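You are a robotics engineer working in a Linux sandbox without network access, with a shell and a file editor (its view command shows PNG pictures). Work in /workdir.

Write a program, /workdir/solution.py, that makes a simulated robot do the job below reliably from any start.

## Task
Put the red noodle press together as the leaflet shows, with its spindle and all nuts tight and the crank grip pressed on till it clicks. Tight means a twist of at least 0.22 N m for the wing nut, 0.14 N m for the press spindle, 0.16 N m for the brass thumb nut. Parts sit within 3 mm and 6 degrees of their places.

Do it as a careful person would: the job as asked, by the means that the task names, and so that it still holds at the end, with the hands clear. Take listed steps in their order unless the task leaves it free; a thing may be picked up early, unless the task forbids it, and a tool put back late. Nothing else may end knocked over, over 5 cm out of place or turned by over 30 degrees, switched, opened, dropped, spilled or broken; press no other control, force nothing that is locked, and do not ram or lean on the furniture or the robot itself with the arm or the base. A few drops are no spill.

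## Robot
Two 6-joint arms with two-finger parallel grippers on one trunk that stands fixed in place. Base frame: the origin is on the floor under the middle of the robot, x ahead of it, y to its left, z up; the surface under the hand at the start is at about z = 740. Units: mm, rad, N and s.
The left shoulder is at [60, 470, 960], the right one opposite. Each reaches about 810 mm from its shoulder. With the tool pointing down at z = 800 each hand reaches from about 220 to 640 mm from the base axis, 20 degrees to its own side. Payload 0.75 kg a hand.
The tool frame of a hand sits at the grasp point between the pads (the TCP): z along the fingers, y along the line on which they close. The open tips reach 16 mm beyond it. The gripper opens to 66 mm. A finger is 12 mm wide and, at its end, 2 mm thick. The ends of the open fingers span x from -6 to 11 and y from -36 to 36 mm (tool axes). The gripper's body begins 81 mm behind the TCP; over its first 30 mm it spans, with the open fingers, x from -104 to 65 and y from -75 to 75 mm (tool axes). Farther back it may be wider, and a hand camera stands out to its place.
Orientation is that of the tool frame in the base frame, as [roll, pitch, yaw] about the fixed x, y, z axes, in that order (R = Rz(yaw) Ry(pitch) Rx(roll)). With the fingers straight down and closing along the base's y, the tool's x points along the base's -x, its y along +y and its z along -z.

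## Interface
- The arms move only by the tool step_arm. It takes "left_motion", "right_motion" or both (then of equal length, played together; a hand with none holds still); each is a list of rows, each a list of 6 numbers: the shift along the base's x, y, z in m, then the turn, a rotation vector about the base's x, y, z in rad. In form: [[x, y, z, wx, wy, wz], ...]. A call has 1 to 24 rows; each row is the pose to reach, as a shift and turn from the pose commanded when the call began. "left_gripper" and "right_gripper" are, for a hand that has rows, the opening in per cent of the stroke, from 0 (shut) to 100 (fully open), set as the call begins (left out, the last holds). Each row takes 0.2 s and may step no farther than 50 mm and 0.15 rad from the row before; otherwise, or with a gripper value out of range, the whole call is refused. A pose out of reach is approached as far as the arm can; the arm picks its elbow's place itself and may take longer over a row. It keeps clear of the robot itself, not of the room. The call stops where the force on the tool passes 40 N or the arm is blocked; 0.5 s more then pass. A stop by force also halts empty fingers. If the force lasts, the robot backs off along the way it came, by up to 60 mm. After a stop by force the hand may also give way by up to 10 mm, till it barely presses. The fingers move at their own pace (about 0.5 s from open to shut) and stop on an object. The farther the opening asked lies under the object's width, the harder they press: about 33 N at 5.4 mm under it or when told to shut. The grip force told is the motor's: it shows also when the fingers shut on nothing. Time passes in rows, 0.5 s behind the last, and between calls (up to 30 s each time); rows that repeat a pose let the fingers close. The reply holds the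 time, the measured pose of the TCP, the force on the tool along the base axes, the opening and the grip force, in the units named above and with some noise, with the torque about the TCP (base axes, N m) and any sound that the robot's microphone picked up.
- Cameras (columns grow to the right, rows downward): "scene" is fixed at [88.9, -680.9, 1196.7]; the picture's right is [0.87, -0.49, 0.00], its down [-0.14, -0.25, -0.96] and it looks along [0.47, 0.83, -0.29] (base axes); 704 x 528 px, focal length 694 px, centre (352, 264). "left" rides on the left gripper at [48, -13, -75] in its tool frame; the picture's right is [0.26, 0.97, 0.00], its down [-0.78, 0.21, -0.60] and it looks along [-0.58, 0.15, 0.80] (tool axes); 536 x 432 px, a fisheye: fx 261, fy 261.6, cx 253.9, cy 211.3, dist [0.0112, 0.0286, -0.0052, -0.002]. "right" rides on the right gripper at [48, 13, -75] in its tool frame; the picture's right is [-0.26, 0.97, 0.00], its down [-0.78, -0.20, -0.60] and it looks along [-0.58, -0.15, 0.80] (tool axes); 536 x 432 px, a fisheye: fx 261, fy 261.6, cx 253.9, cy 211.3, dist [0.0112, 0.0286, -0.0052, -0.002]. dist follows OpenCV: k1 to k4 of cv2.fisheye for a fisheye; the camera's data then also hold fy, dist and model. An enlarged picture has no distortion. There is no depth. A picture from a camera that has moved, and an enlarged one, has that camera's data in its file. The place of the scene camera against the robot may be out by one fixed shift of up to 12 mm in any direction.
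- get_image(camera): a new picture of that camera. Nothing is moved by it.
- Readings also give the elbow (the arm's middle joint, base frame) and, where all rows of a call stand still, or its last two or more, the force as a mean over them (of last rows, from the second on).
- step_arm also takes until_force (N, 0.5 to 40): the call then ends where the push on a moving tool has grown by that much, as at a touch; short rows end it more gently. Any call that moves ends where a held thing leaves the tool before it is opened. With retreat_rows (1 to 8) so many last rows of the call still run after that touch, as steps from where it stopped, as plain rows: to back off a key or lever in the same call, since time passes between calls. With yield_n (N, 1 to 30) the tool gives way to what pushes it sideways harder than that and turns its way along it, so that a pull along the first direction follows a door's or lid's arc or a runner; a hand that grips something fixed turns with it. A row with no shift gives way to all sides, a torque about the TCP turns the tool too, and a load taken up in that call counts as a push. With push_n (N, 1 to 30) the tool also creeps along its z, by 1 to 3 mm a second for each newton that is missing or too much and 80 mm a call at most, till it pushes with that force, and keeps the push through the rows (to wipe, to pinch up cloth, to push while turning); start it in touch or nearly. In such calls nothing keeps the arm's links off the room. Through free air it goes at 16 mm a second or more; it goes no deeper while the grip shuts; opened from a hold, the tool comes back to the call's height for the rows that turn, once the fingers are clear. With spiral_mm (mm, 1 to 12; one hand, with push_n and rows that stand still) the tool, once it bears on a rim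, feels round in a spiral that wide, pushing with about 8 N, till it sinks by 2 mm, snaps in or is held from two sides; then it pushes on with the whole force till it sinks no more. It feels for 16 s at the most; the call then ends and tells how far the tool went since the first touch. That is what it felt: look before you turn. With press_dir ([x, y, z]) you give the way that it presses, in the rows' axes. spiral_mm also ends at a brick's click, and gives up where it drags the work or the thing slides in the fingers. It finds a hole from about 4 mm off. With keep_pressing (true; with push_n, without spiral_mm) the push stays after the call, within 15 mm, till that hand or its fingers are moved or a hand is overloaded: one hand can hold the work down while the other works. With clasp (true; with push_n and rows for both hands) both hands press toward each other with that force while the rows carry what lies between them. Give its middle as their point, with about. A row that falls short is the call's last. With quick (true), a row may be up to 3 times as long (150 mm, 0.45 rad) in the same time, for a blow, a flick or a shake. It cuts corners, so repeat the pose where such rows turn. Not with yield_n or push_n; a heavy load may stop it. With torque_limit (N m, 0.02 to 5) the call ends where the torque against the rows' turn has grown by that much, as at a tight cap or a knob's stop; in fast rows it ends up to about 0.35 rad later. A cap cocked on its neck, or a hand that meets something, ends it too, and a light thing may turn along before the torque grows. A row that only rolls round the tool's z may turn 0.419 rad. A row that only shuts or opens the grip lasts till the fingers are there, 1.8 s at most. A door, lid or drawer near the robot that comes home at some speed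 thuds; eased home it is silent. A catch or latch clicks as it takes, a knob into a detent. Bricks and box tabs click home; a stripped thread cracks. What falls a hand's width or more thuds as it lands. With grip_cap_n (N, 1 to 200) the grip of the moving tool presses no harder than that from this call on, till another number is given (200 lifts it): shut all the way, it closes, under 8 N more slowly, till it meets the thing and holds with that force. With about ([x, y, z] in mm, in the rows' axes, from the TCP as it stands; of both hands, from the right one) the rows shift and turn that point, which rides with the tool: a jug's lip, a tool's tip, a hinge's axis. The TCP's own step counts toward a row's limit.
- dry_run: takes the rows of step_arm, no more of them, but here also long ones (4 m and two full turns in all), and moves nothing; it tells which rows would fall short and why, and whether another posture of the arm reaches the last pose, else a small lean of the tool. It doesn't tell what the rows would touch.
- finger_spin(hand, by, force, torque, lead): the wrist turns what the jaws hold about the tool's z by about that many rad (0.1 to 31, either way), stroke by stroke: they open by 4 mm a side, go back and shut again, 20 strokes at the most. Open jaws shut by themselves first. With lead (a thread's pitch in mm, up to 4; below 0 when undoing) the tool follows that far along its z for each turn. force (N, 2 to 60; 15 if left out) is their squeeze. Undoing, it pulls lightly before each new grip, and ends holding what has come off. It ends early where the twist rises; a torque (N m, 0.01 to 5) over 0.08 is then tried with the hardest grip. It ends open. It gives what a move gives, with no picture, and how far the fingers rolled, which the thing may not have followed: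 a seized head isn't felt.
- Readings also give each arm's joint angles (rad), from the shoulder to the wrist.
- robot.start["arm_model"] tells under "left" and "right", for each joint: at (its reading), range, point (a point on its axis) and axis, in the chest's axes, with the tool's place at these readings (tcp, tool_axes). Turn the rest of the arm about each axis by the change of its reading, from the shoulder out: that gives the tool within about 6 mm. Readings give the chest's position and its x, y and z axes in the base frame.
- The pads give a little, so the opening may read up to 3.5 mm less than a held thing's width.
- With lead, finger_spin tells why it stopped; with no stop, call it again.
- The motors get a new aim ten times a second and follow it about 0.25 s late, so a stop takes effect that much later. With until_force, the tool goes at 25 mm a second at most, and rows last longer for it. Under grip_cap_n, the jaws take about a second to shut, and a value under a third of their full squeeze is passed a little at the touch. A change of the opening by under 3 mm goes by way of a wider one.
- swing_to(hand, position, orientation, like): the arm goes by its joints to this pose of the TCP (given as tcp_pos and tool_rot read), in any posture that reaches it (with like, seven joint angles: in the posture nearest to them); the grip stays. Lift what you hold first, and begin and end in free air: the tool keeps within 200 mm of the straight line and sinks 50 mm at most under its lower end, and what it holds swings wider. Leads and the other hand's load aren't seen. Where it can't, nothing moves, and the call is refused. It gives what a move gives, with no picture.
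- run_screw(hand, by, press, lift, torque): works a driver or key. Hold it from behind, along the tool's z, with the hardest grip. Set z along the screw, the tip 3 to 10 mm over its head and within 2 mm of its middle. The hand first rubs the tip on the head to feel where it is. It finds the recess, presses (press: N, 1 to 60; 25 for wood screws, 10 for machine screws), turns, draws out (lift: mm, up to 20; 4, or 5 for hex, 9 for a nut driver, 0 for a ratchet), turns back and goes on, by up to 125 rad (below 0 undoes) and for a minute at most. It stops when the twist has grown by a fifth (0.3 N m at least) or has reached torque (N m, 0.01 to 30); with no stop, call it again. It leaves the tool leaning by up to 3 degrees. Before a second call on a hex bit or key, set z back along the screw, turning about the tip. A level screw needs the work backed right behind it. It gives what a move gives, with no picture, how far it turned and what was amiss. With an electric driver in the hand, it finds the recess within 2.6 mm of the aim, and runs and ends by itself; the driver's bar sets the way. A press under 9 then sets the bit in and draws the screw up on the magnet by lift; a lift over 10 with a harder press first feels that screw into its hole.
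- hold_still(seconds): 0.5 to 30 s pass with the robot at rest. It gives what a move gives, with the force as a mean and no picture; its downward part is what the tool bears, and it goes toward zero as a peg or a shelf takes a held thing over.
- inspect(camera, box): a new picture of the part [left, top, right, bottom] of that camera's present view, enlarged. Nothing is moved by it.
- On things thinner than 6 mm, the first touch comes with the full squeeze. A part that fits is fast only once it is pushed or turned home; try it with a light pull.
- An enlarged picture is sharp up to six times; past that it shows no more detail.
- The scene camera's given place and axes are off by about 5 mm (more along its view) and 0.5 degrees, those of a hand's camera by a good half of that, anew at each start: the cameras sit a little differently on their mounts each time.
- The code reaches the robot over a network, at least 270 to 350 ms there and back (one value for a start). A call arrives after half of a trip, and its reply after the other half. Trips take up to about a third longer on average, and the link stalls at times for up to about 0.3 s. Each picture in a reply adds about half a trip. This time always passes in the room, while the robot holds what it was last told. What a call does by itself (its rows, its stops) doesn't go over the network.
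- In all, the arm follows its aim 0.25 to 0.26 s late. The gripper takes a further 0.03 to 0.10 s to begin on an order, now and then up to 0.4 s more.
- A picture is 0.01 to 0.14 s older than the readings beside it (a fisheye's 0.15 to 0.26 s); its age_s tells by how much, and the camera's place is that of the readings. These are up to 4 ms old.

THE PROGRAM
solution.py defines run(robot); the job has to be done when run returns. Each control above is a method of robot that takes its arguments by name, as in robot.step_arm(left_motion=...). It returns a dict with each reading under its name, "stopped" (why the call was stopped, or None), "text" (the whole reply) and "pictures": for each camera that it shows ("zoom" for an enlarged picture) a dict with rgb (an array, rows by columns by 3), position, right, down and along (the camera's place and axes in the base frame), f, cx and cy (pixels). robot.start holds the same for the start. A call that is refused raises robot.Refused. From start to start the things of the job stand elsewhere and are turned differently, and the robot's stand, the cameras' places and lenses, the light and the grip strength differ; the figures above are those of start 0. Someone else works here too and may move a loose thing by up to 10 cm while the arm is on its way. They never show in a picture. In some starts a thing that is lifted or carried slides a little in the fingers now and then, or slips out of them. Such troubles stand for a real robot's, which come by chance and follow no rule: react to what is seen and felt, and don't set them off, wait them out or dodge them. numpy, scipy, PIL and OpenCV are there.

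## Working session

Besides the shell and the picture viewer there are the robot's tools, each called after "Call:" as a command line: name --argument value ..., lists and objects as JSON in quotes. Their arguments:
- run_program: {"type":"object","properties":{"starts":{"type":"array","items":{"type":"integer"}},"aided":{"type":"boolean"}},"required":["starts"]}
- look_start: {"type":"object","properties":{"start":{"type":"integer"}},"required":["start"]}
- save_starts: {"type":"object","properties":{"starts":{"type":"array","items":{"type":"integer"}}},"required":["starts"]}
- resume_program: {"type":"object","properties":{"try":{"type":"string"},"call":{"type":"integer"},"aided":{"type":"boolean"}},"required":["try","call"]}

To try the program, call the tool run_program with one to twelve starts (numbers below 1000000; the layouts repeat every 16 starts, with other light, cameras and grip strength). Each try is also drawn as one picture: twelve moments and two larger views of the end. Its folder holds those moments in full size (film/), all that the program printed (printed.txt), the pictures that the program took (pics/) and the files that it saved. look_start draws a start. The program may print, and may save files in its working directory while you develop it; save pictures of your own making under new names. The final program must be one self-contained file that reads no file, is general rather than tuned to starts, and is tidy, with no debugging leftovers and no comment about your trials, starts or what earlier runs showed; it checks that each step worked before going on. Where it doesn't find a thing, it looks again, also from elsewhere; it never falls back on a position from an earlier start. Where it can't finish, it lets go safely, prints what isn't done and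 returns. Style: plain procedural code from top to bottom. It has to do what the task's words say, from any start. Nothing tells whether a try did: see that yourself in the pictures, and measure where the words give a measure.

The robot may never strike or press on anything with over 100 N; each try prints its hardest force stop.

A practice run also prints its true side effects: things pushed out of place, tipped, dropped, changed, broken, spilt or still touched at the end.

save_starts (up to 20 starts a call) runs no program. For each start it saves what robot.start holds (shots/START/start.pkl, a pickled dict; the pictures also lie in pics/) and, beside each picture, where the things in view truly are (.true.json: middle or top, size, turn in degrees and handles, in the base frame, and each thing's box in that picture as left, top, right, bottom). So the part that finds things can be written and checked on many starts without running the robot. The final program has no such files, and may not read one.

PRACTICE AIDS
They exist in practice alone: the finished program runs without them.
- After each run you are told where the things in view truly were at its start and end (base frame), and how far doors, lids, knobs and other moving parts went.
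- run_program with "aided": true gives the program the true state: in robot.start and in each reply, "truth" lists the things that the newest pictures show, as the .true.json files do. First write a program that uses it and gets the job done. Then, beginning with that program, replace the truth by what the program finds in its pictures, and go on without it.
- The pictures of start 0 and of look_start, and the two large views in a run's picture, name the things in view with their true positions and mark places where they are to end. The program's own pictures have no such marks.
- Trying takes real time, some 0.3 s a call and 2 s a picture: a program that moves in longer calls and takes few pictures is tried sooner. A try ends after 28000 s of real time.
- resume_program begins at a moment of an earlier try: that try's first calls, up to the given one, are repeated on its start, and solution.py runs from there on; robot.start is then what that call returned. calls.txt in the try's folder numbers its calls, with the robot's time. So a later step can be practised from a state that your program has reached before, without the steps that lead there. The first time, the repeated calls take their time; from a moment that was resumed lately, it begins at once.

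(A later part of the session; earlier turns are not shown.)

View /tmp/z0.png

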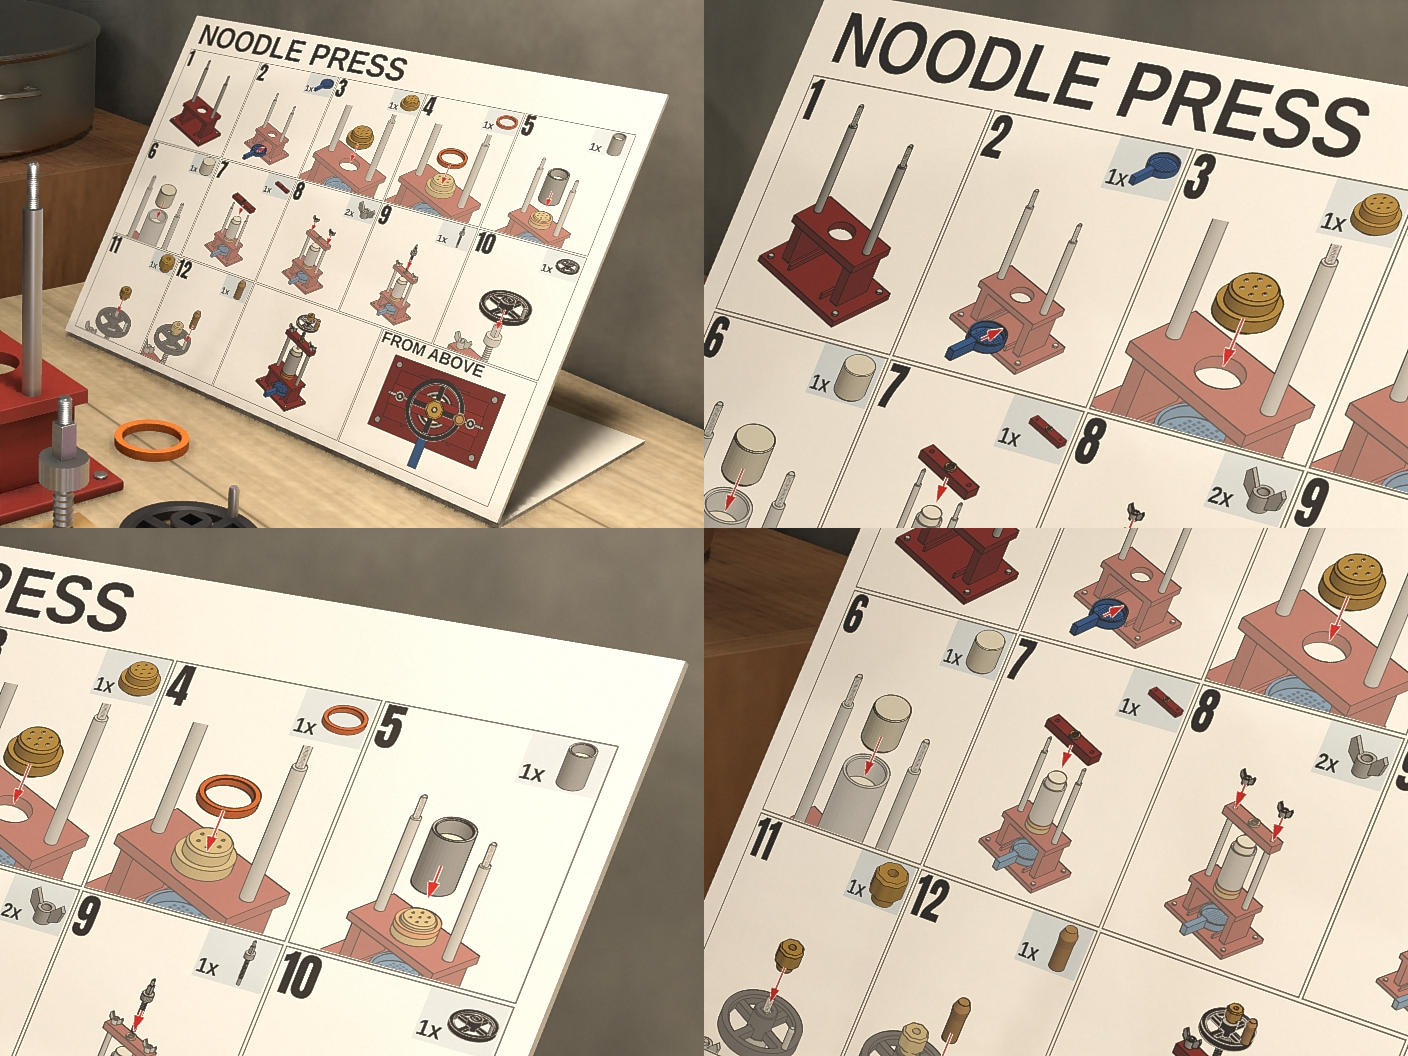

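View /tmp/z1.png

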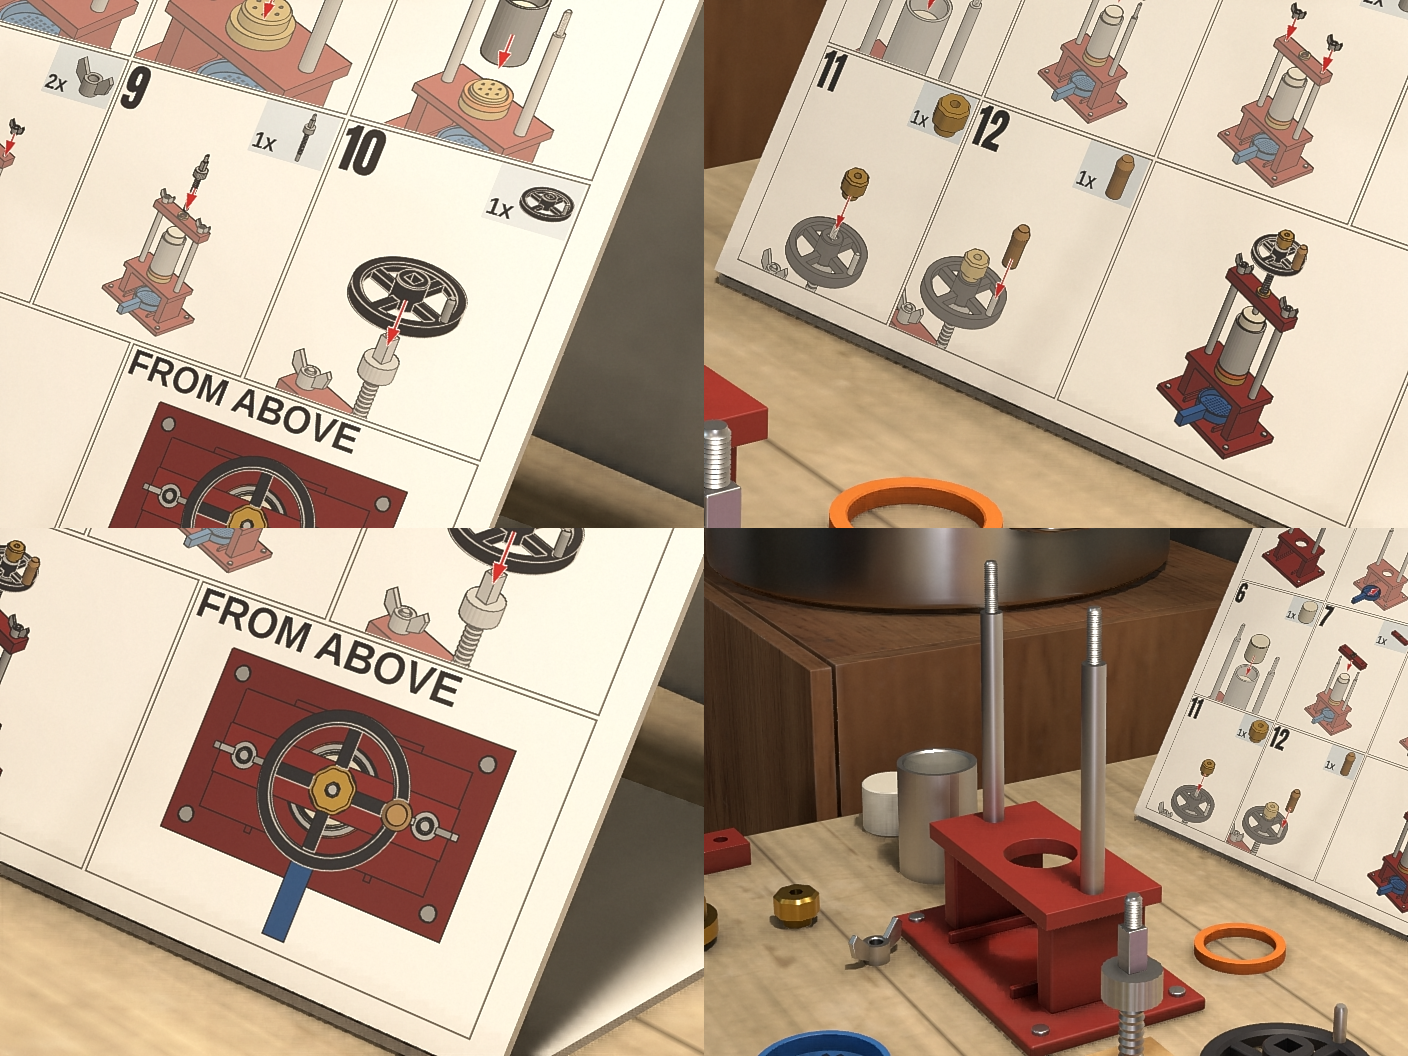

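View /tmp/z2.png

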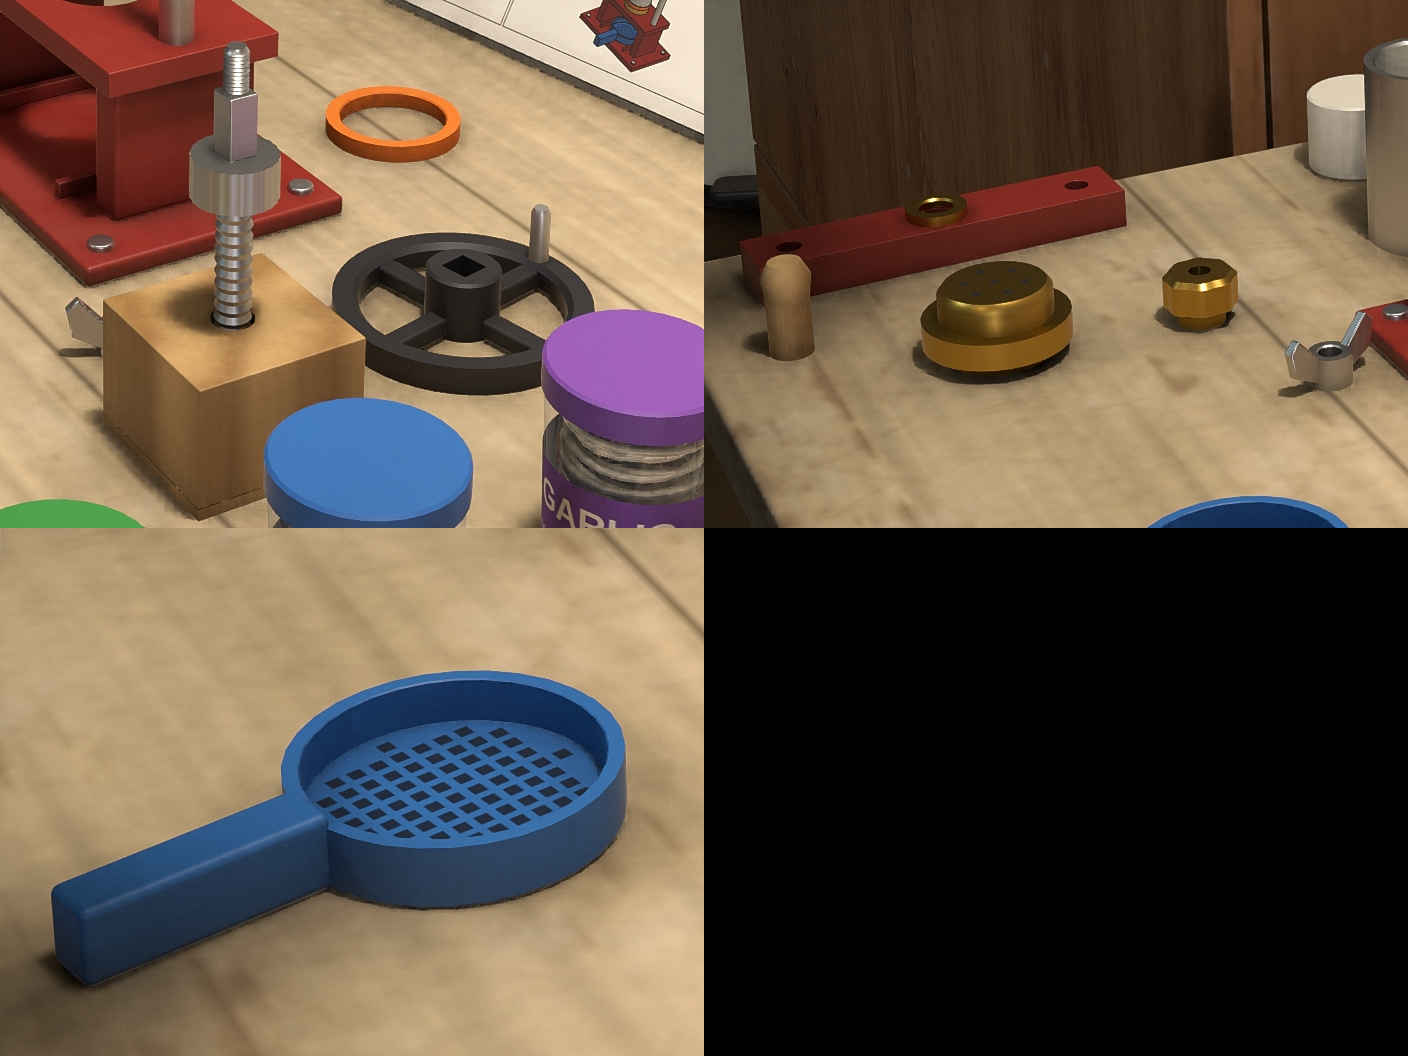

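```bash
cd /workdir
cat > solution.py <<'E'
import numpy as np, time, pickle
from scipy.spatial.transform import Rotation as Rot
def pose(r,h):
    return np.array(r[h+'_tcp_pos']), Rot.from_euler('xyz',r[h+'_tool_rot']).as_matrix()
def down(yaw=0,tilt=0):
    return Rot.from_euler('z',yaw,degrees=True).as_matrix()@Rot.from_euler('y',-tilt,degrees=True).as_matrix()@np.diag([-1.,1,-1])
def run(robot):
    r=robot.start
    print(r.get('truth'))
    def go(h,p,R,**kw):
        nonlocal r
        p0,R0=pose(r,h)
        d=(np.array(p)-p0); w=Rot.from_matrix(R@R0.T).as_rotvec()
        n=int(max(np.linalg.norm(d)/30,np.linalg.norm(w)/0.12,1))+1
        rows=[list(np.r_[d/1000,w]*(i+1)/n) for i in range(n)]
        t=time.time()
        r=robot.step_arm(**{h+'_motion':rows},**kw)
        p1,R1=pose(r,h)
        print('go',h,p,'err',np.round(p1-p,1),np.round(np.degrees(Rot.from_matrix(R1@R.T).as_rotvec()),2),'clock',r['clock'],r[h+'_force'],list(r['pictures']),'wall',round(time.time()-t,2))
    go('right',[300,-300,1100],down())
    print(r['text'])
    print({k:v for k,v in r.items() if k not in('text','pictures')})
    go('left',[400,60,1040],down())
    for i in range(4):
        go('left',[400,60,1040],down())
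    t=time.time()
    q=robot.get_image(camera='left'); print(q['text'],list(q), time.time()-t)
    q=robot.inspect(camera='left',box=[150,100,400,300]); print(q['text'],{k:v for k,v in q['pictures']['zoom'].items() if k!='rgb'})
    q=robot.inspect(camera='left',box=[0,0,536,432]); print(q['text'],{k:v for k,v in q['pictures']['zoom'].items() if k!='rgb'})
    q=robot.inspect(camera='left',box=[300,50,400,130]); print(q['text'],{k:v for k,v in q['pictures']['zoom'].items() if k!='rgb'})
    # small steps
    for ax in range(3):
        for sg in (1,-1):
            p0,R0=pose(r,'left')
            out=[]
            for i in range(6):
                d=np.zeros(6); d[ax]=sg*0.001
                r=robot.step_arm(left_motion=[list(d)])
                out.append(np.round(pose(r,'left')[0]-p0,1).tolist())
            print(ax,sg,out,r['left_force'],r['clock'])
    go('left',[400,60,1040],down(),left_gripper=0)
    q=robot.get_image(camera='left')
    q=robot.get_image(camera='scene')
    print(robot.dry_run(left_motion=[[0.2,-0.3,-0.2,0,0,0]])['text'])
    print(robot.hold_still(seconds=1)['text'])
E
```

```text
(no output)
```

Call:
run_program --starts '[0]' --aided true

```text
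start 0: the program ran to its end; ended at 57 s after 51 calls; force stops 0; side effects: none; picture: runs/003_start0/film.png
truly, at the start (base frame, mm): blue catch sieve middle [325.0, 9.0, 748.0], turned -79.0 degrees; brass noodle die middle [335.0, 213.0, 754.0], turned -142.0 degrees; orange sealing ring middle [622.0, 34.0, 743.0], turned -49.0 degrees; steel dough barrel middle [520.0, 233.0, 777.0], turned -99.0 degrees; white piston middle [522.0, 313.0, 757.0], turned 45.0 degrees; red cross head middle [341.0, 312.0, 750.0], turned 2.0 degrees; black hand wheel middle [558.0, -96.0, 755.0], turned 12.0 degrees; wing nut middle [432.0, 132.0, 751.0], turned 20.0 degrees; wing nut middle [448.0, -55.0, 751.0], turned -21.0 degrees; press spindle middle [451.0, -118.0, 811.0], turned -90.0 degrees; brass thumb nut middle [410.0, 203.0, 750.0], turned 5.0 degrees; wooden crank grip middle [269.0, 251.0, 758.0], turned 124.0 degrees; green cracker tub middle [331.0, -227.0, 774.0], turned -101.0 degrees; blue cracker tub middle [426.0, -227.0, 774.0], turned -83.0 degrees; red cracker tub middle [331.0, -315.0, 774.0], turned -110.0 degrees; yellow cracker tub middle [426.0, -315.0, 774.0], turned -92.0 degrees
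truly, at the end (base frame, mm): blue catch sieve middle [325.0, 9.0, 748.0], turned -79.0 degrees; brass noodle die middle [335.0, 213.0, 754.0], turned -142.0 degrees; orange sealing ring middle [622.0, 34.0, 743.0], turned -49.0 degrees; steel dough barrel middle [520.0, 233.0, 777.0], turned -99.0 degrees; white piston middle [522.0, 313.0, 757.0], turned 45.0 degrees; red cross head middle [341.0, 312.0, 750.0], turned 2.0 degrees; black hand wheel middle [558.0, -96.0, 755.0], turned 12.0 degrees; wing nut middle [432.0, 132.0, 751.0], turned 20.0 degrees; wing nut middle [448.0, -55.0, 751.0], turned -21.0 degrees; press spindle middle [451.0, -118.0, 811.0], turned -90.0 degrees; brass thumb nut middle [410.0, 203.0, 750.0], turned 5.0 degrees; wooden crank grip middle [269.0, 251.0, 758.0], turned 124.0 degrees; red cracker tub middle [331.0, -315.0, 774.0], turned -110.0 degrees; green cracker tub middle [331.0, -227.0, 774.0], turned -101.0 degrees; yellow cracker tub middle [426.0, -315.0, 774.0], turned -92.0 degrees; blue cracker tub middle [426.0, -227.0, 774.0], turned -83.0 degrees
along': array([ 0.5791,  0.1438, -0.8025]), 'f': 482.7, 'cx': 215.2, 'cy': 294.8, 'age_s': 0.172}
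0.48 times; it has an f, cx and cy of its own {'position': array([ 350.7,   49.1, 1118.6]), 'right': array([-0.2521,  0.9677, -0.0084]), 'down': array([0.7754, 0.2072, 0.5966]), 'along': array([ 0.5791,  0.1438, -0.8025]), 'f': 124.9, 'cx': 267.8, 'cy': 267.8, 'age_s': 0.182}
3.85 times; it has an f, cx and cy of its own {'position': array([ 350.7,   49.1, 1118.7]), 'right': array([-0.2522,  0.9677, -0.0084]), 'down': array([0.7754, 0.2073, 0.5966]), 'along': array([ 0.579 ,  0.1438, -0.8025]), 'f': 1005.2, 'cx': -185.2, 'cy': 827.6, 'age_s': 0.166}
0 1 [[-0.5, 1.9, 3.9], [1.0, 1.5, 6.5], [1.5, 1.5, 5.5], [1.7, 1.4, 6.9], [2.7, 2.0, 6.8], [3.5, 1.2, 7.2]] [-5.6, 5.7, -3.3] 18.2
0 -1 [[0.1, 0.0, 0.3], [1.6, -1.4, -11.2], [0.8, -1.0, -10.2], [0.2, 0.0, -8.4], [0.5, -0.5, -10.1], [-0.1, 0.4, -9.9]] [8.9, -8.6, 3.2] 25.3
1 1 [[-0.1, 0.0, 0.6], [-1.1, 1.0, -0.6], [-1.4, 1.4, -0.3], [-2.2, 2.4, -0.2], [-3.0, 3.5, -0.9], [-3.6, 4.0, -0.3]] [11.1, -12.7, 5.5] 31.9
1 -1 [[0.0, 0.1, 0.2], [-0.5, 0.9, 6.7], [-0.4, 0.6, 9.3], [0.3, -0.3, 8.8], [0.8, -0.8, 8.8], [1.4, -1.2, 9.1]] [-9.7, 10.4, -5.8] 38.5
2 1 [[-0.4, 0.0, 1.7], [-0.5, 0.3, 3.4], [-0.5, 0.3, 3.6], [-0.7, 0.0, 4.7], [-0.6, 0.1, 6.1], [-0.6, 0.0, 6.5]] [-6.2, 7.1, -3.0] 45.1
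2 -1 [[0.1, -0.2, 0.0], [1.1, -1.5, -0.7], [1.8, -2.1, -2.2], [1.9, -2.3, -8.9], [1.9, -2.7, -15.3], [1.9, -2.6, -15.1]] [4.8, -4.1, 1.3] 51.8
go left [400, 60, 1040] err [ 1.3  0.5 -0.7] [ 0.03 -0.17 -0.21] clock 53.1 [9.7, -10.7, 4.4] [] wall 1.11
left hand would fall short: row 1 (row 1: the arm is stretched; short by 403.0 mm and 0.0 rad; no clear posture reaches the last pose from here)
clock: 56.6
left_tcp_pos: [400.9, 60.6, 1039.6]
left_tool_rot: [3.141, 0.003, 3.138]
left_force: [8.2, -10.0, 4.2]
left_mean force: [9.05, -10.06, 3.77]
left_moment: [-0.02, 0.04, -0.12]
left_gripper_width: 0.0
left_grip_force: 24.1
left_joint angles: [0.878, 0.771, 0.0, 0.44, -0.002, 1.93, 0.873]
left_elbow: [221.1, 275.9, 1134.0]
right_tcp_pos: [298.3, -300.1, 1101.4]
right_tool_rot: [3.138, -0.003, 3.138]
right_force: [0.9, 1.2, -0.7]
right_mean force: [0.64, 1.06, 0.01]
right_moment: [0.0, 0.0, -0.03]
right_gripper_width: 66.0
right_grip_force: 0.0
right_joint angles: [0.616, -0.213, 0.0, 1.665, 0.005, 1.691, 0.62]
right_elbow: [56.1, -473.0, 1266.0]
chest position: [-0.1, -0.2, 960.2]
chest axes: [[1.0, 0.0, 0.0], [0.0, 1.0, 0.0], [0.0, 0.0, 1.0]]
```

```bash
cd /workdir; d=$(ls -d runs/* | tail -1); echo $d; ls $d/pics | tr '\n' ' '; cut -c1-1500 $d/printed.txt
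```

```text
runs/003_start0
000_left.json 000_left.png 000_right.json 000_right.png 000_scene.json 000_scene.png 008_left.json 008_left.png 009_zoom.json 009_zoom.png 010_zoom.json 010_zoom.png 012_zoom.json 012_zoom.png 057_left.json 057_left.png 058_scene.json 058_scene.png [{'name': 'blue catch sieve', 'centre': [325.0, 9.0, 748.0], 'size': [70.0, 123.0, 17.0], 'yaw': -79.0, 'tilt': 0, 'foot_top_z': [740.0, 757.0]}, {'name': 'brass noodle die', 'centre': [335.0, 213.0, 754.0], 'size': [54.0, 54.0, 28.0], 'yaw': -142.0, 'tilt': 0, 'foot_top_z': [740.0, 768.0]}, {'name': 'orange sealing ring', 'centre': [622.0, 34.0, 743.0], 'size': [54.0, 54.0, 7.0], 'yaw': -49.0, 'tilt': 0, 'foot_top_z': [740.0, 747.0]}, {'name': 'steel dough barrel', 'centre': [520.0, 233.0, 777.0], 'size': [52.0, 52.0, 75.0], 'yaw': -99.0, 'tilt': 0, 'foot_top_z': [740.0, 815.0]}, {'name': 'white piston', 'centre': [522.0, 313.0, 757.0], 'size': [42.0, 42.0, 34.0], 'yaw': 45.0, 'tilt': 0, 'foot_top_z': [740.0, 774.0]}, {'name': 'red cross head', 'centre': [341.0, 312.0, 750.0], 'size': [146.0, 30.0, 20.0], 'yaw': 2.0, 'tilt': 0, 'foot_top_z': [740.0, 760.0]}, {'name': 'black hand wheel', 'centre': [558.0, -96.0, 755.0], 'size': [90.0, 90.0, 30.0], 'yaw': 12.0, 'tilt': 0, 'foot_top_z': [740.0, 770.0]}, {'name': 'wing nut', 'centre': [432.0, 132.0, 751.0], 'size': [40.0, 16.0, 22.0], 'yaw': 20.0, 'tilt': 0, 'foot_top_z': [740.0, 762.0]}, {'name': 'wing nut', 'centre': [448.0, -55.0, 751.0], 'size': [40.0, 16.0, 22.0], 'yaw': -21.0, 'tilt': 0, 'foot_top_z': [740.0, 762.0]}, {'name': 'press spindle', 'centre': [451.0, -118.0, 811.0], 'size': [28.0, 28.0, 134.0], 'yaw': -90.0, 'tilt': 0, 'foot_top_z': [744.0, 878.0]}, {'name': 'brass thumb nut', 'centre': [410.0, 203.0, 750.0], 's
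go right [300, -300, 1100] err [-0.6  2.2  1.6] [ 0.09  0.29 -0.21] clock 2.1 [3.7, 3.7, 2.9] [] wall 1.89
clock: 2.1
left_tcp_pos: [270.7, 103.4, 1057.0]
left_tool_rot: [3.117, -0.012, 3.136]
left_force: [-0.7, 1.6, -0.6]
left_moment: [0.04, 0.07, -0.03]
left_gripper_width: 66.0
left_grip_force: 0.1
left_joint angles: [1.051, 0.239, 0.0, 1.267, 0.0, 1.663, 1.044]
left_elbow: [124.1, 358.1, 1237.0]
right_tcp_pos: [299.4, -297.8, 1101.6]
right_tool_rot: [3.14, -0.005, 3.138]
right_force: [3.7, 3.7, 2.9]
right_moment: [-0.02, 0.07, -0.08]
right_gripper_width: 66.0
right_grip_force: 0.1
right_joint angles: [0.62, -0.204, 0.0, 1.656, 0.005, 1.691, 0.623]
right_elbow: [58.0, -471.1, 1266.0]
right joints allow a turn about the tool's z of: [2.443, -3.665]
chest position: [-0.1, -0.2, 960.2]
chest axes: [[1.0, 0.0, 0.0], [0.0, 1.0, 0.0], [0.0, 0.0, 1.0]]
{'stopped': None, 'clock': 2.1, 'left_tcp_pos': [270.7, 103.4, 1057.0], 'left_tool_rot': [3.117, -0.012, 3.136], 'left_force': [-0.7, 1.6, -0.6], 'left_moment': [0.04, 0.07, -0.03], 'left_gripper_width': 66.0, 'left_grip_force': 0.1, 'left_joint angles': [1.051, 0.239, 0.0, 1.267, 0.0, 1.663, 1.044], 'left_elbow': [124.1, 358.1, 1237.0], 'right_tcp_pos': [299.4, -297.8, 1101.6], 'right_tool_rot': [3.14, -0.005, 3.138], 'right_force': [3.7, 3.7, 2.9], 'right_moment': [-0.02, 0.07, -0.08], 'right_gripper_width': 66.0, 'right_grip_force': 0.1, 'right_joint angles': [0.62, -0.204, 0.0, 1.656, 0.005, 1.691, 0.623], 'right_elbow': [58.0, -471.1, 1266.0], "right joints allow a turn about the tool's z of": [2.443, -3.665], 'chest position': [-0.1, -0.2, 960.2], 'chest axes': [[1.0, 0.0, 0.0], [0.0, 1.0, 0.0], [0.0, 0.0, 1.0]], 'truth': [{'name': 'blue catch sieve', 'centre': [325.0, 9.0, 748.0], 'size': [70.0, 123.0, 17.0], 'yaw': -79.0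, 'tilt': 0, 'foot_top_z': [740.0, 757.0]}, {'name': 'brass noodle die', 'centre': [335.0, 213.0, 754.0], 'size': [54.0, 54.0, 28.0], 'yaw': -142.0, 'tilt': 0, 'foot_top_z': [740.0, 768.0]}, {'name': 'orange sealing ring', 'centre': [622.0, 34.0, 743.0], 'size': [54.0, 54.0, 7.0], 'yaw': -49.0, 'tilt': 0, 'foot_top_z': [740.0, 747.0]}, {'name': 'steel dough barrel', 'centre': [520.0, 233.0, 777.0], 'size': [52.0, 52.0, 75.0], 'yaw': -99.0, 'tilt': 0, 'foot_top_z': [740.0, 815.0]}, {'name': 'white piston', 'centre': [522.0, 313.0, 757.0], 'size': [42.0,
go left [400, 60, 1040] err [ 0.3 -1.9 -1.1] [-0.02  0.23  0.09] clock 4.0 [-7.3, 9.1, -3.9] [] wall 1.8
go left [400, 60, 1040] err [  0.7  -2.6 -11. ] [0.38 0.63 0.09] clock 5.2 [9.4, -12.6, 4.1] [] wall 1.1
go left [400, 60, 1040] err [-1.   0.1 -4.7] [0.61 0.57 0.09] clock 6.5 [1.7, -3.9, -2.0] [] wall 1.99
go left [400, 60, 1040] err [ 0.8 -0.2  4.2] [-0.49 -0.74 -0.09] clock 7.8 [8.5, -10.7, 4.4] [] wall 1.13
go left [400, 60, 1040] err [-0.8  0.5  4.2] [-0.49 -0.11 -0.21] clock 9.2 [4.1, -4.1, 1.5] [] wall 1.22
taken ['stopped', 'text', 'taken', 'truth', 'pictures'] 2.040170431137085
1.85 times; it has an f, cx and cy of its own {'position': array([ 350.7,   49. , 1118.6]), 'right': array([-0.2521,  0.9677, -0.0084]), 'down': array([0.7754, 0.2072, 0.5966]), 'along': array([ 0.5791,  0.1438, -0.8025]), 'f': 482.7, 'cx': 215.2, 'cy': 294.8, 'age_s': 0.172}
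0.48 times; it has an f, cx and cy of its own {'position': array([ 350.7,   49.1, 1118.6]), 'right': array([-0.2521,  0.9677, -0.0084]), 'down': array([0.7754, 0.2072, 0.5966]), 'along': array([ 0.5791,  0.1438, -0.8025]), 'f': 124.9, 'cx': 267.8, 'cy': 267.8, 'age_s': 0.182}
3.85 times; it has an f, cx and cy of its own {'position': array([ 350.7,   49.1, 1118.7]), 'right': array([-0.2522,  0.9677, -0.0084]), 'down': array([0.7754, 0.2073, 0.5966]), 'along': array([ 0.579 ,  0.1438, -0.8025]), 'f': 1005.2, 'cx': -185.2, 'cy': 827.6, 'age_s': 0.166}
0 1 [[-0.5, 1.9, 3.9], [1.0, 1.5, 6.5], [1.5, 1.5, 5.5], [1.7, 1.4, 6.9], [2.7, 2.0, 6.8], [3.5, 1.2, 7.2]] [-5.6, 5.7, -3.3] 18.2
0 -1 [[0.1, 0.0, 0.3], [1.6, -1.4, -11.2], [0.8, -1.0, -10.2], [0.2, 0.0, -8.4], [0.5, -0.5, -10.1], [-0.1, 0.4, -9.9]] [8.9, -8.6, 3.2] 25.3
1 1 [[-0.1, 0.0, 0.6], [-1.1, 1.0, -0.6], [-1.4, 1.4, -0.3], [-2.2, 2.4, -0.2], [-3.0, 3.5, -0.9], [-3.6, 4.0, -0.3]] [11.1, -12.7, 5.5] 31.9
1 -1 [[0.0, 0.1, 0.2], [-0.5, 0.9, 6.7], [-0.4, 0.6, 9.3], [0.3, -0.3, 8.8], [0.8, -0.8, 8.8], [1.4, -1.2, 9.1]] [-9.7, 10.4, -5.8] 38.5
2 1 [[-0.4, 0.0, 1.7], [-0.5, 0.3, 3.4], [-0.5, 0.3, 3.6], [-0.7, 0.0, 4.7], [-0.6, 0.1, 6.1], [-0.6, 0.0, 6.5]] [-6.2, 7.1, -3.0] 45.1
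2 -1 [[0.1, -0.2, 0.0], [1.1, -1.5, -0.7], [1.8, -2.1, -2.2], [1.9, -2.3, -8.9], [1.9, -2.7, -15.3], [1.9, -2.6, -15.1]] [4.8, -4.1, 1.3] 51.8
go left [400, 60, 1040] err [ 1.3  0.5 -0.7] [ 0.03 -0.17 -0.21] clock 53.1 [9.7, -10.7, 4.4] [] wall 1.11
left hand would fall short: row 1 (row 1: the arm is stretched; short by 403.0 mm and 0.0 rad; no clear posture reaches the last pose from here)
clock: 56.6
left_tcp_pos: [400.9, 60.6, 1039.6]
left_tool_rot: [3.141, 0.003, 3.138]
left_force: [8.2, -10.0, 4.2]
left_mean force: [9.05, -10.06, 3.77]
left_moment: [-0.02, 0.04, -0.12]
left_gripper_width: 0.0
left_grip_force: 24.1
left_joint angles: [0.878, 0.771, 0.0, 0.44, -0.002, 1.93, 0.873]
left_elbow: [221.1, 275.9, 1134.0]
right_tcp_pos: [298.3, -300.1, 1101.4]
right_tool_rot: [3.138, -0.003, 3.138]
right_force: [0.9, 1.2, -0.7]
right_mean force: [0.64, 1.06, 0.01]
right_moment: [0.0, 0.0, -0.03]
right_gripper_width: 66.0
right_grip_force: 0.0
right_joint angles: [0.616, -0.213, 0.0, 1.665, 0.005, 1.691, 0.62]
right_elbow: [56.1, -473.0, 1266.0]
chest position: [-0.1, -0.2, 960.2]
chest axes: [[1.0, 0.0, 0.0], [0.0, 1.0, 0.0], [0.0, 0.0, 1.0]]
```

```bash
cd /workdir; cat > mont.py <<'E'
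import sys
from PIL import Image
out=sys.argv[1]; cols=int(sys.argv[2]); ims=[Image.open(p).convert('RGB') for p in sys.argv[3:]]
w=max(i.width for i in ims); h=max(i.height for i in ims)
W=Image.new('RGB',(w*cols,h*((len(ims)+cols-1)//cols)))
for k,i in enumerate(ims): W.paste(i,((k%cols)*w,(k//cols)*h))
if W.width>1700: W=W.resize((1700,int(W.height*1700/W.width)),Image.LANCZOS)
W.save(out)
E
d=runs/003_start0/pics; python3 mont.py /tmp/a.png 3 $d/008_left.png $d/009_zoom.png $d/010_zoom.png $d/012_zoom.png $d/057_left.png $d/058_scene.png; python3 -c "
from PIL import Image
import glob
for p in sorted(glob.glob('$d/*zoom.png')): print(Image.open(p).size)"; cat $d/009_zoom.json
```

```text
(536, 536)
(536, 536)
(536, 536)
{"position": [350.7, 49.0, 1118.6], "right": [-0.2521, 0.9677, -0.0084], "down": [0.7754, 0.2072, 0.5966], "along": [0.5791, 0.1438, -0.8025], "f": 482.7, "cx": 215.2, "cy": 294.8, "age_s": 0.172}
```

View /tmp/a.png

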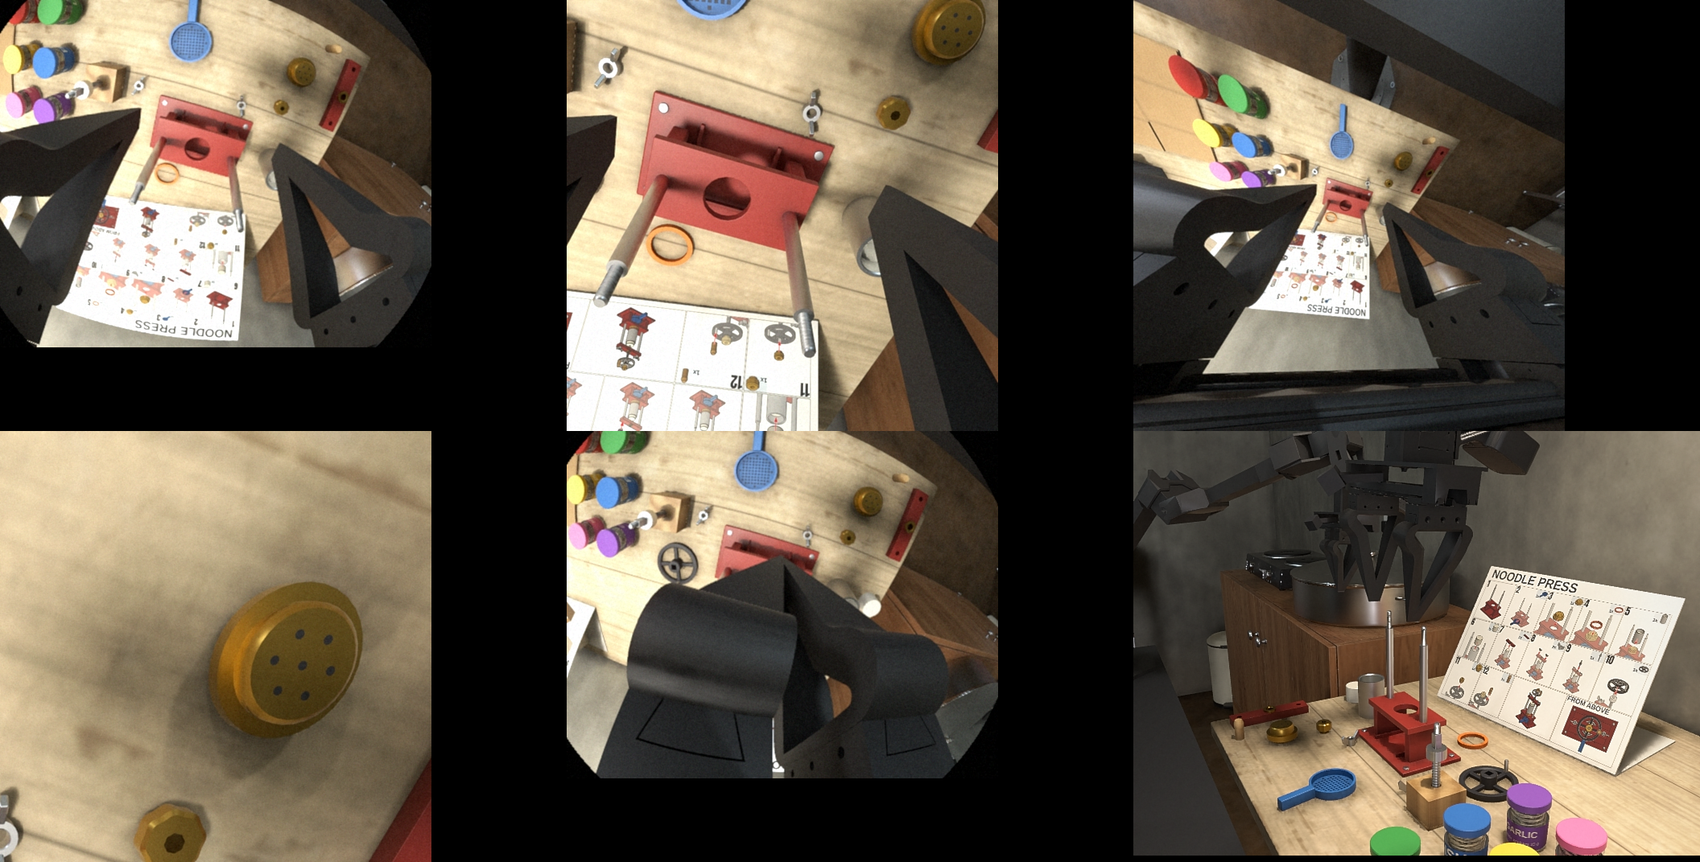

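```bash
cd /workdir; cat > /tmp/g.py <<'E'
import json,numpy as np
c=json.load(open('runs/002_start0/pics/008_zoom.json'))
def ray(c,u,v):
    return np.array(c['along'])+np.array(c['right'])*(u-c['cx'])/c['f']+np.array(c['down'])*(v-c['cy'])/c['f']
def onz(c,u,v,z):
    d=ray(c,u,v);p=np.array(c['position']);return p+d*(z-p[2])/d[2]
for n,(u,v,z) in dict(ring=(536,417,747),thumb=(92,364,760),s1=(212,388,750),s2=(336,502,750),s3=(473,463,750),p1=(289,291,806),p2=(388,362,806),hole=(336,325,806)).items():
    print(n,onz(c,u,v,z).round(1))
E
python3 /tmp/g.py; python3 -c "
from PIL import Image
for g in range(2):
    W=Image.new('RGB',(536*3,432*3))
    for i in range(8):
        W.paste(Image.open(f'/workdir/shots/{g*8+i}/pics/000_left.png'),((i%3)*536,(i//3)*432))
    W.save(f'/tmp/l{g}.png')
"
```

```text
ring [622.6  56.6 747. ]
thumb [409.1 231.7 760. ]
s1 [468.3 182.8 750. ]
s2 [467.7  21.7 750. ]
s3 [555.3  22.2 750. ]
p1 [519.4 177.  806. ]
p2 [520.   56.5 806. ]
hole [519.5 116.3 806. ]
```

View /tmp/l1.png

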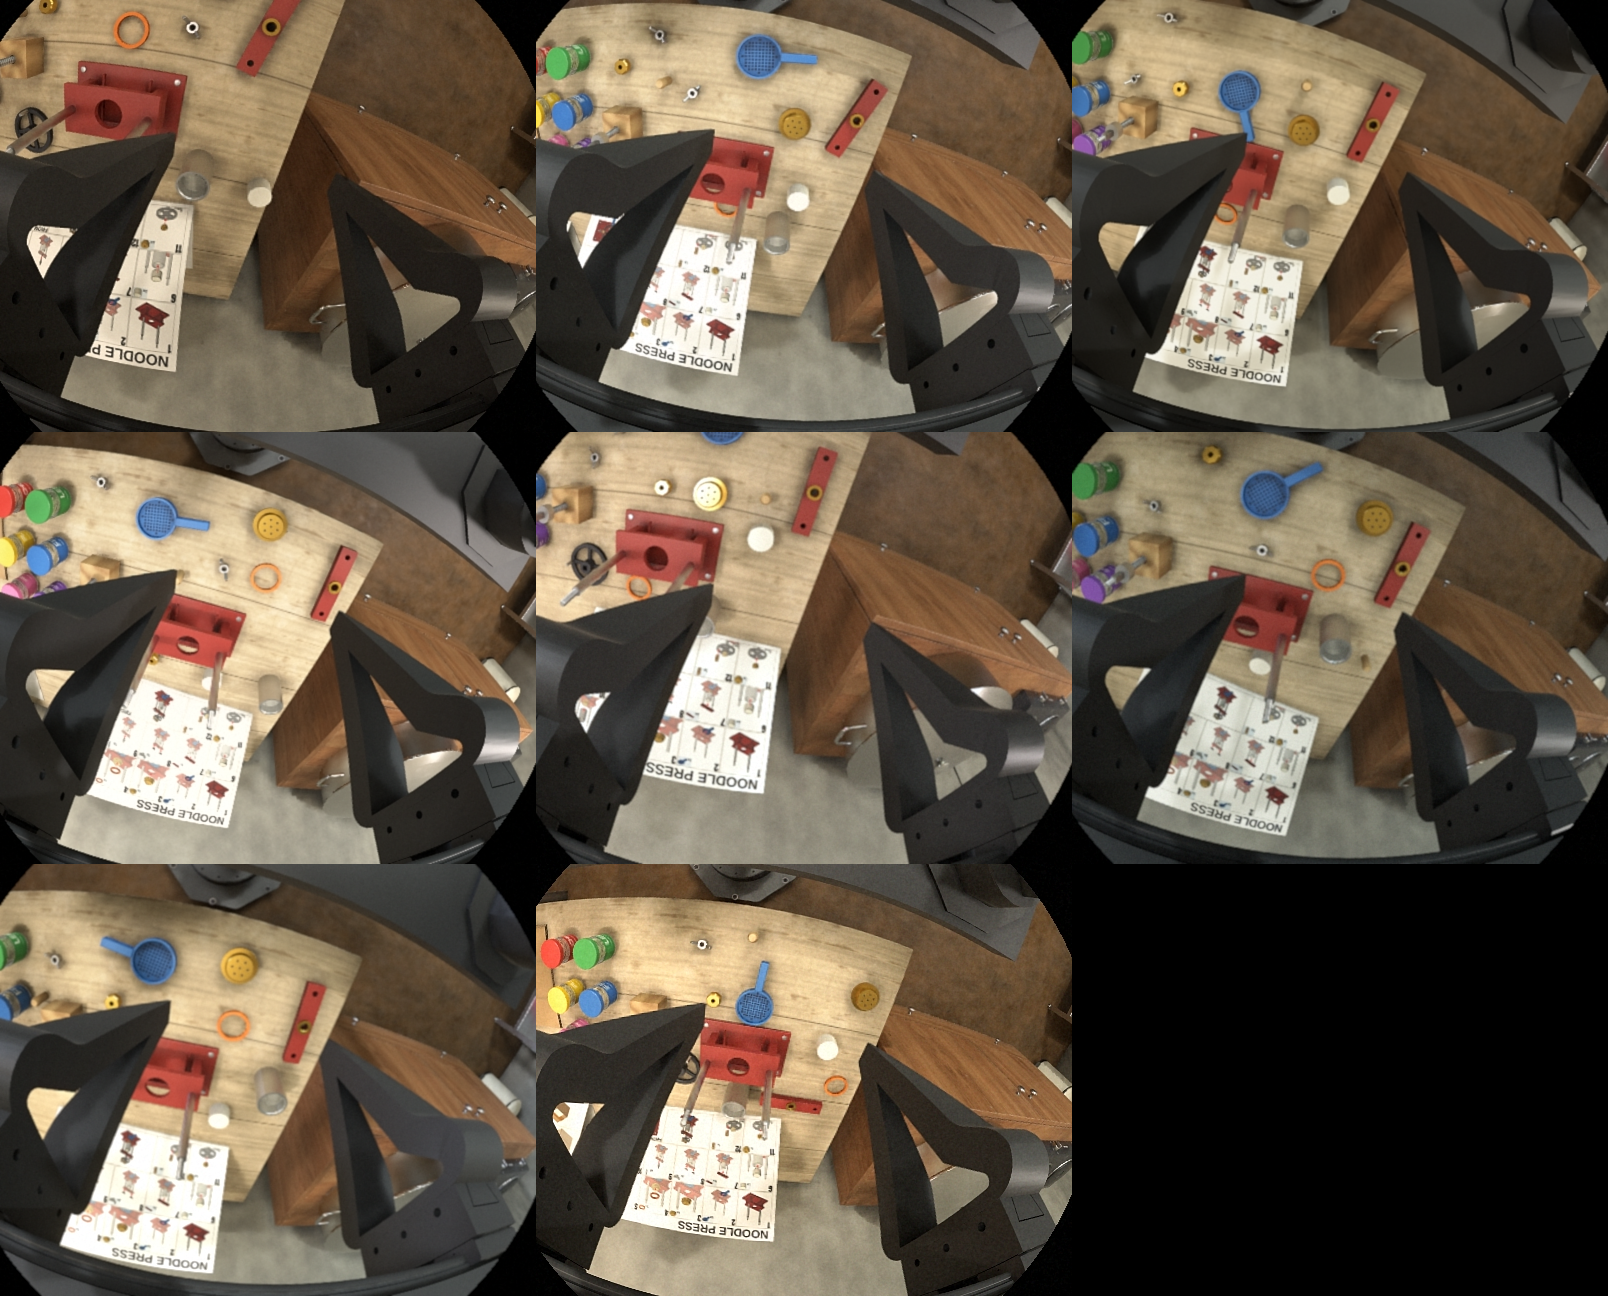

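```bash
cd /workdir; mkdir -p src; cat > src/kin0.py <<'E'
import numpy as np, time, pickle
from scipy.spatial.transform import Rotation as Rot
def rx(a): return Rot.from_rotvec([a,0,0]).as_matrix()
def ry(a): return Rot.from_rotvec([0,a,0]).as_matrix()
def rz(a): return Rot.from_rotvec([0,0,a]).as_matrix()
SH={'left':np.array([60,470,960.]),'right':np.array([60,-470,960.])}
SG={'left':np.array([-1,1,1,-1,1,-1.]),'right':np.ones(6)}
UP=np.array([59.55,0,300.]); L2=300.; L3=199.744
def fk(h,q):
    R=rz(q[0])@ry(q[1]); p=SH[h]+R@UP
    R=R@ry(q[2]); p=p+R[:,2]*L2
    R=R@rz(q[3])@ry(q[4])@rz(q[5])
    return p+R[:,2]*L3,R
def ik(h,p,R,flip=1):
    w=p-R[:,2]*L3-SH[h]; L1=np.linalg.norm(UP); d=np.linalg.norm(w)
    q0=np.arctan2(w[1],w[0]); b=np.arccos(np.clip((d*d-L1*L1-L2*L2)/(2*L1*L2),-1,1))
    a=np.arctan2(np.hypot(w[0],w[1]),w[2])-np.arctan2(L2*np.sin(b),L1+L2*np.cos(b))
    o=np.arctan2(UP[0],UP[2]); q1=a-o; q2=b+o
    M=(rz(q0)@ry(q1+q2)).T@R
    q4=flip*np.arccos(np.clip(M[2,2],-1,1)); q3=np.arctan2(flip*M[1,2],flip*M[0,2]); q5=np.arctan2(flip*M[2,1],-flip*M[2,0])
    return np.array([q0,q1,q2,q3,q4,q5])
def pose(r,h):
    return np.array(r[h+'_tcp_pos']), Rot.from_euler('xyz',r[h+'_tool_rot']).as_matrix()
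def joints(r,h): return np.array(r[h+'_joint angles'])[[0,1,3,4,5,6]]*SG[h]
def down(yaw=0,tilt=0):
    return rz(np.radians(yaw))@ry(-np.radians(tilt))@np.diag([-1.,1,-1])
E
python3 - <<'E'
exec(open('/workdir/src/kin0.py').read())
for s in range(0,16,3):
    st=pickle.load(open(f'/workdir/shots/{s}/start.pkl','rb'))
    for h in ('left','right'):
        q=np.array(st['arm_model'][h]['at'])[[0,1,3,4,5,6]]*SG[h]
        p,R=fk(h,q); print(s,h,(p-[0,0,960]-st['arm_model'][h]['tcp']).round(2),(p-pose(st,h)[0]).round(2),(ik(h,*pose(st,h))-joints(st,h)).round(4), np.round(Rot.from_matrix(R@pose(st,h)[1].T).as_rotvec(),4))
E
cat src/kin0.py > solution.py; cat >> solution.py <<'E'
def run(robot):
    h='left'; log=[]
    t0=time.time()
    p=np.array([400,200,1020.]); R=down(-38,40)
    r=robot.swing_to(hand=h,position=list(p),orientation=list(Rot.from_matrix(R).as_euler('xyz')))
    print(r['text'])
    q0=ik(h,p,R); cur=[p,R]
    def goq(qs,**kw):
        rows=[]
        for q in qs:
            p1,R1=fk(h,q); rows.append(list(np.r_[(p1-cur[0])/1000,Rot.from_matrix(R1@cur[1].T).as_rotvec()]))
        r=robot.step_arm(left_motion=rows,**kw); cur[:]=[p1,R1]
        log.append((qs,{k:v for k,v in r.items() if k not in('pictures','truth')}))
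        qm=ik(h,*pose(r,h))
        print(r['clock'],'cmd',np.round((qs[-1]-q0)*1000).astype(int),'meas',np.round((qm-q0)*1000).astype(int),'err',np.round((qm-qs[-1])*1000).astype(int),r[h+'_force'],r[h+'_moment'])
    goq([q0])
    for a in [5,10,15,20,30,40,40,35,30,25,20,15,10,5,0,-10,-20,-20,-10,0,10,20]:
        goq([q0+a*0.001*np.array([1,1,-1,1,1,1])])
    print('big')
    for a in [60,0,60,0,-60,0]:
        qa=log[-1][0][-1]; qb=q0+a*0.001*np.array([1,1,-1,1,1,1])
        goq([qa+(qb-qa)*k/3 for k in (1,2,3)])
        goq([qb])
    pickle.dump(log,open('log.pkl','wb'))
    print('wall',t0,time.time()-t0)
E
```

```text
0 left [-0.11 -0.07  0.04] [-0.31 -0.07  0.04] [ 0.0014  0.001  -0.0007 -0.      0.0011 -0.0009] [-0.0006  0.0004 -0.0011]
0 right [-0.05  0.02 -0.  ] [0.05 0.02 0.1 ] [ 0.0006 -0.0007  0.0025 -0.0022  0.      0.0018] [0.0001 0.0012 0.0014]
3 left [-0.05  0.05 -0.05] [-0.15 -0.05 -0.05] [ 0.0005  0.0006 -0.0009  0.0014  0.0006  0.0001] [-0.001   0.0002 -0.0013]
3 right [-0.09 -0.05 -0.04] [-0.09 -0.05  0.06] [-0.0001  0.0002 -0.0004 -0.0007 -0.0011 -0.0009] [-0.0004  0.0006  0.    ]
6 left [-0.03 -0.01  0.03] [ 0.07 -0.11  0.03] [-0.0004 -0.0008  0.0017  0.0014 -0.     -0.0001] [-0.0009  0.0009 -0.0009]
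6 right [-0.05  0.06  0.06] [-0.05 -0.04  0.16] [-0.0002 -0.0003 -0.0005 -0.0004 -0.0016  0.0002] [-0.0008 -0.0002  0.0009]
9 left [-0.07  0.02 -0.06] [ 0.03 -0.18 -0.06] [ 0.0005 -0.0007 -0.0001 -0.0005 -0.0008  0.0011] [ 0.0012  0.0002 -0.0008]
9 right [-0.03 -0.   -0.03] [-0.13 -0.   -0.23] [ 0.0001 -0.0003 -0.0016 -0.0009  0.0004  0.0006] [-0.0004  0.0006  0.0005]
12 left [-0.07 -0.02  0.03] [ 0.03 -0.02  0.13] [-0.0006 -0.0001  0.001   0.0005 -0.0004 -0.0009] [-0.0003  0.0008 -0.0003]
12 right [-0.07 -0.01  0.05] [ 0.03  0.09 -0.05] [-0.0009 -0.0012  0.0012 -0.001  -0.0006  0.0017] [0.0001 0.0008 0.0019]
15 left [-0.09  0.02 -0.05] [-0.19  0.02 -0.15] [ 0.0004  0.0008 -0.0005  0.0006 -0.0008 -0.0008] [-0.0002  0.0013 -0.001 ]
15 right [-0.12 -0.03 -0.02] [-0.22  0.07 -0.02] [-0.0006  0.0003  0.     -0.0013  0.0011  0.0008] [0.0005 0.0003 0.001 ]
```

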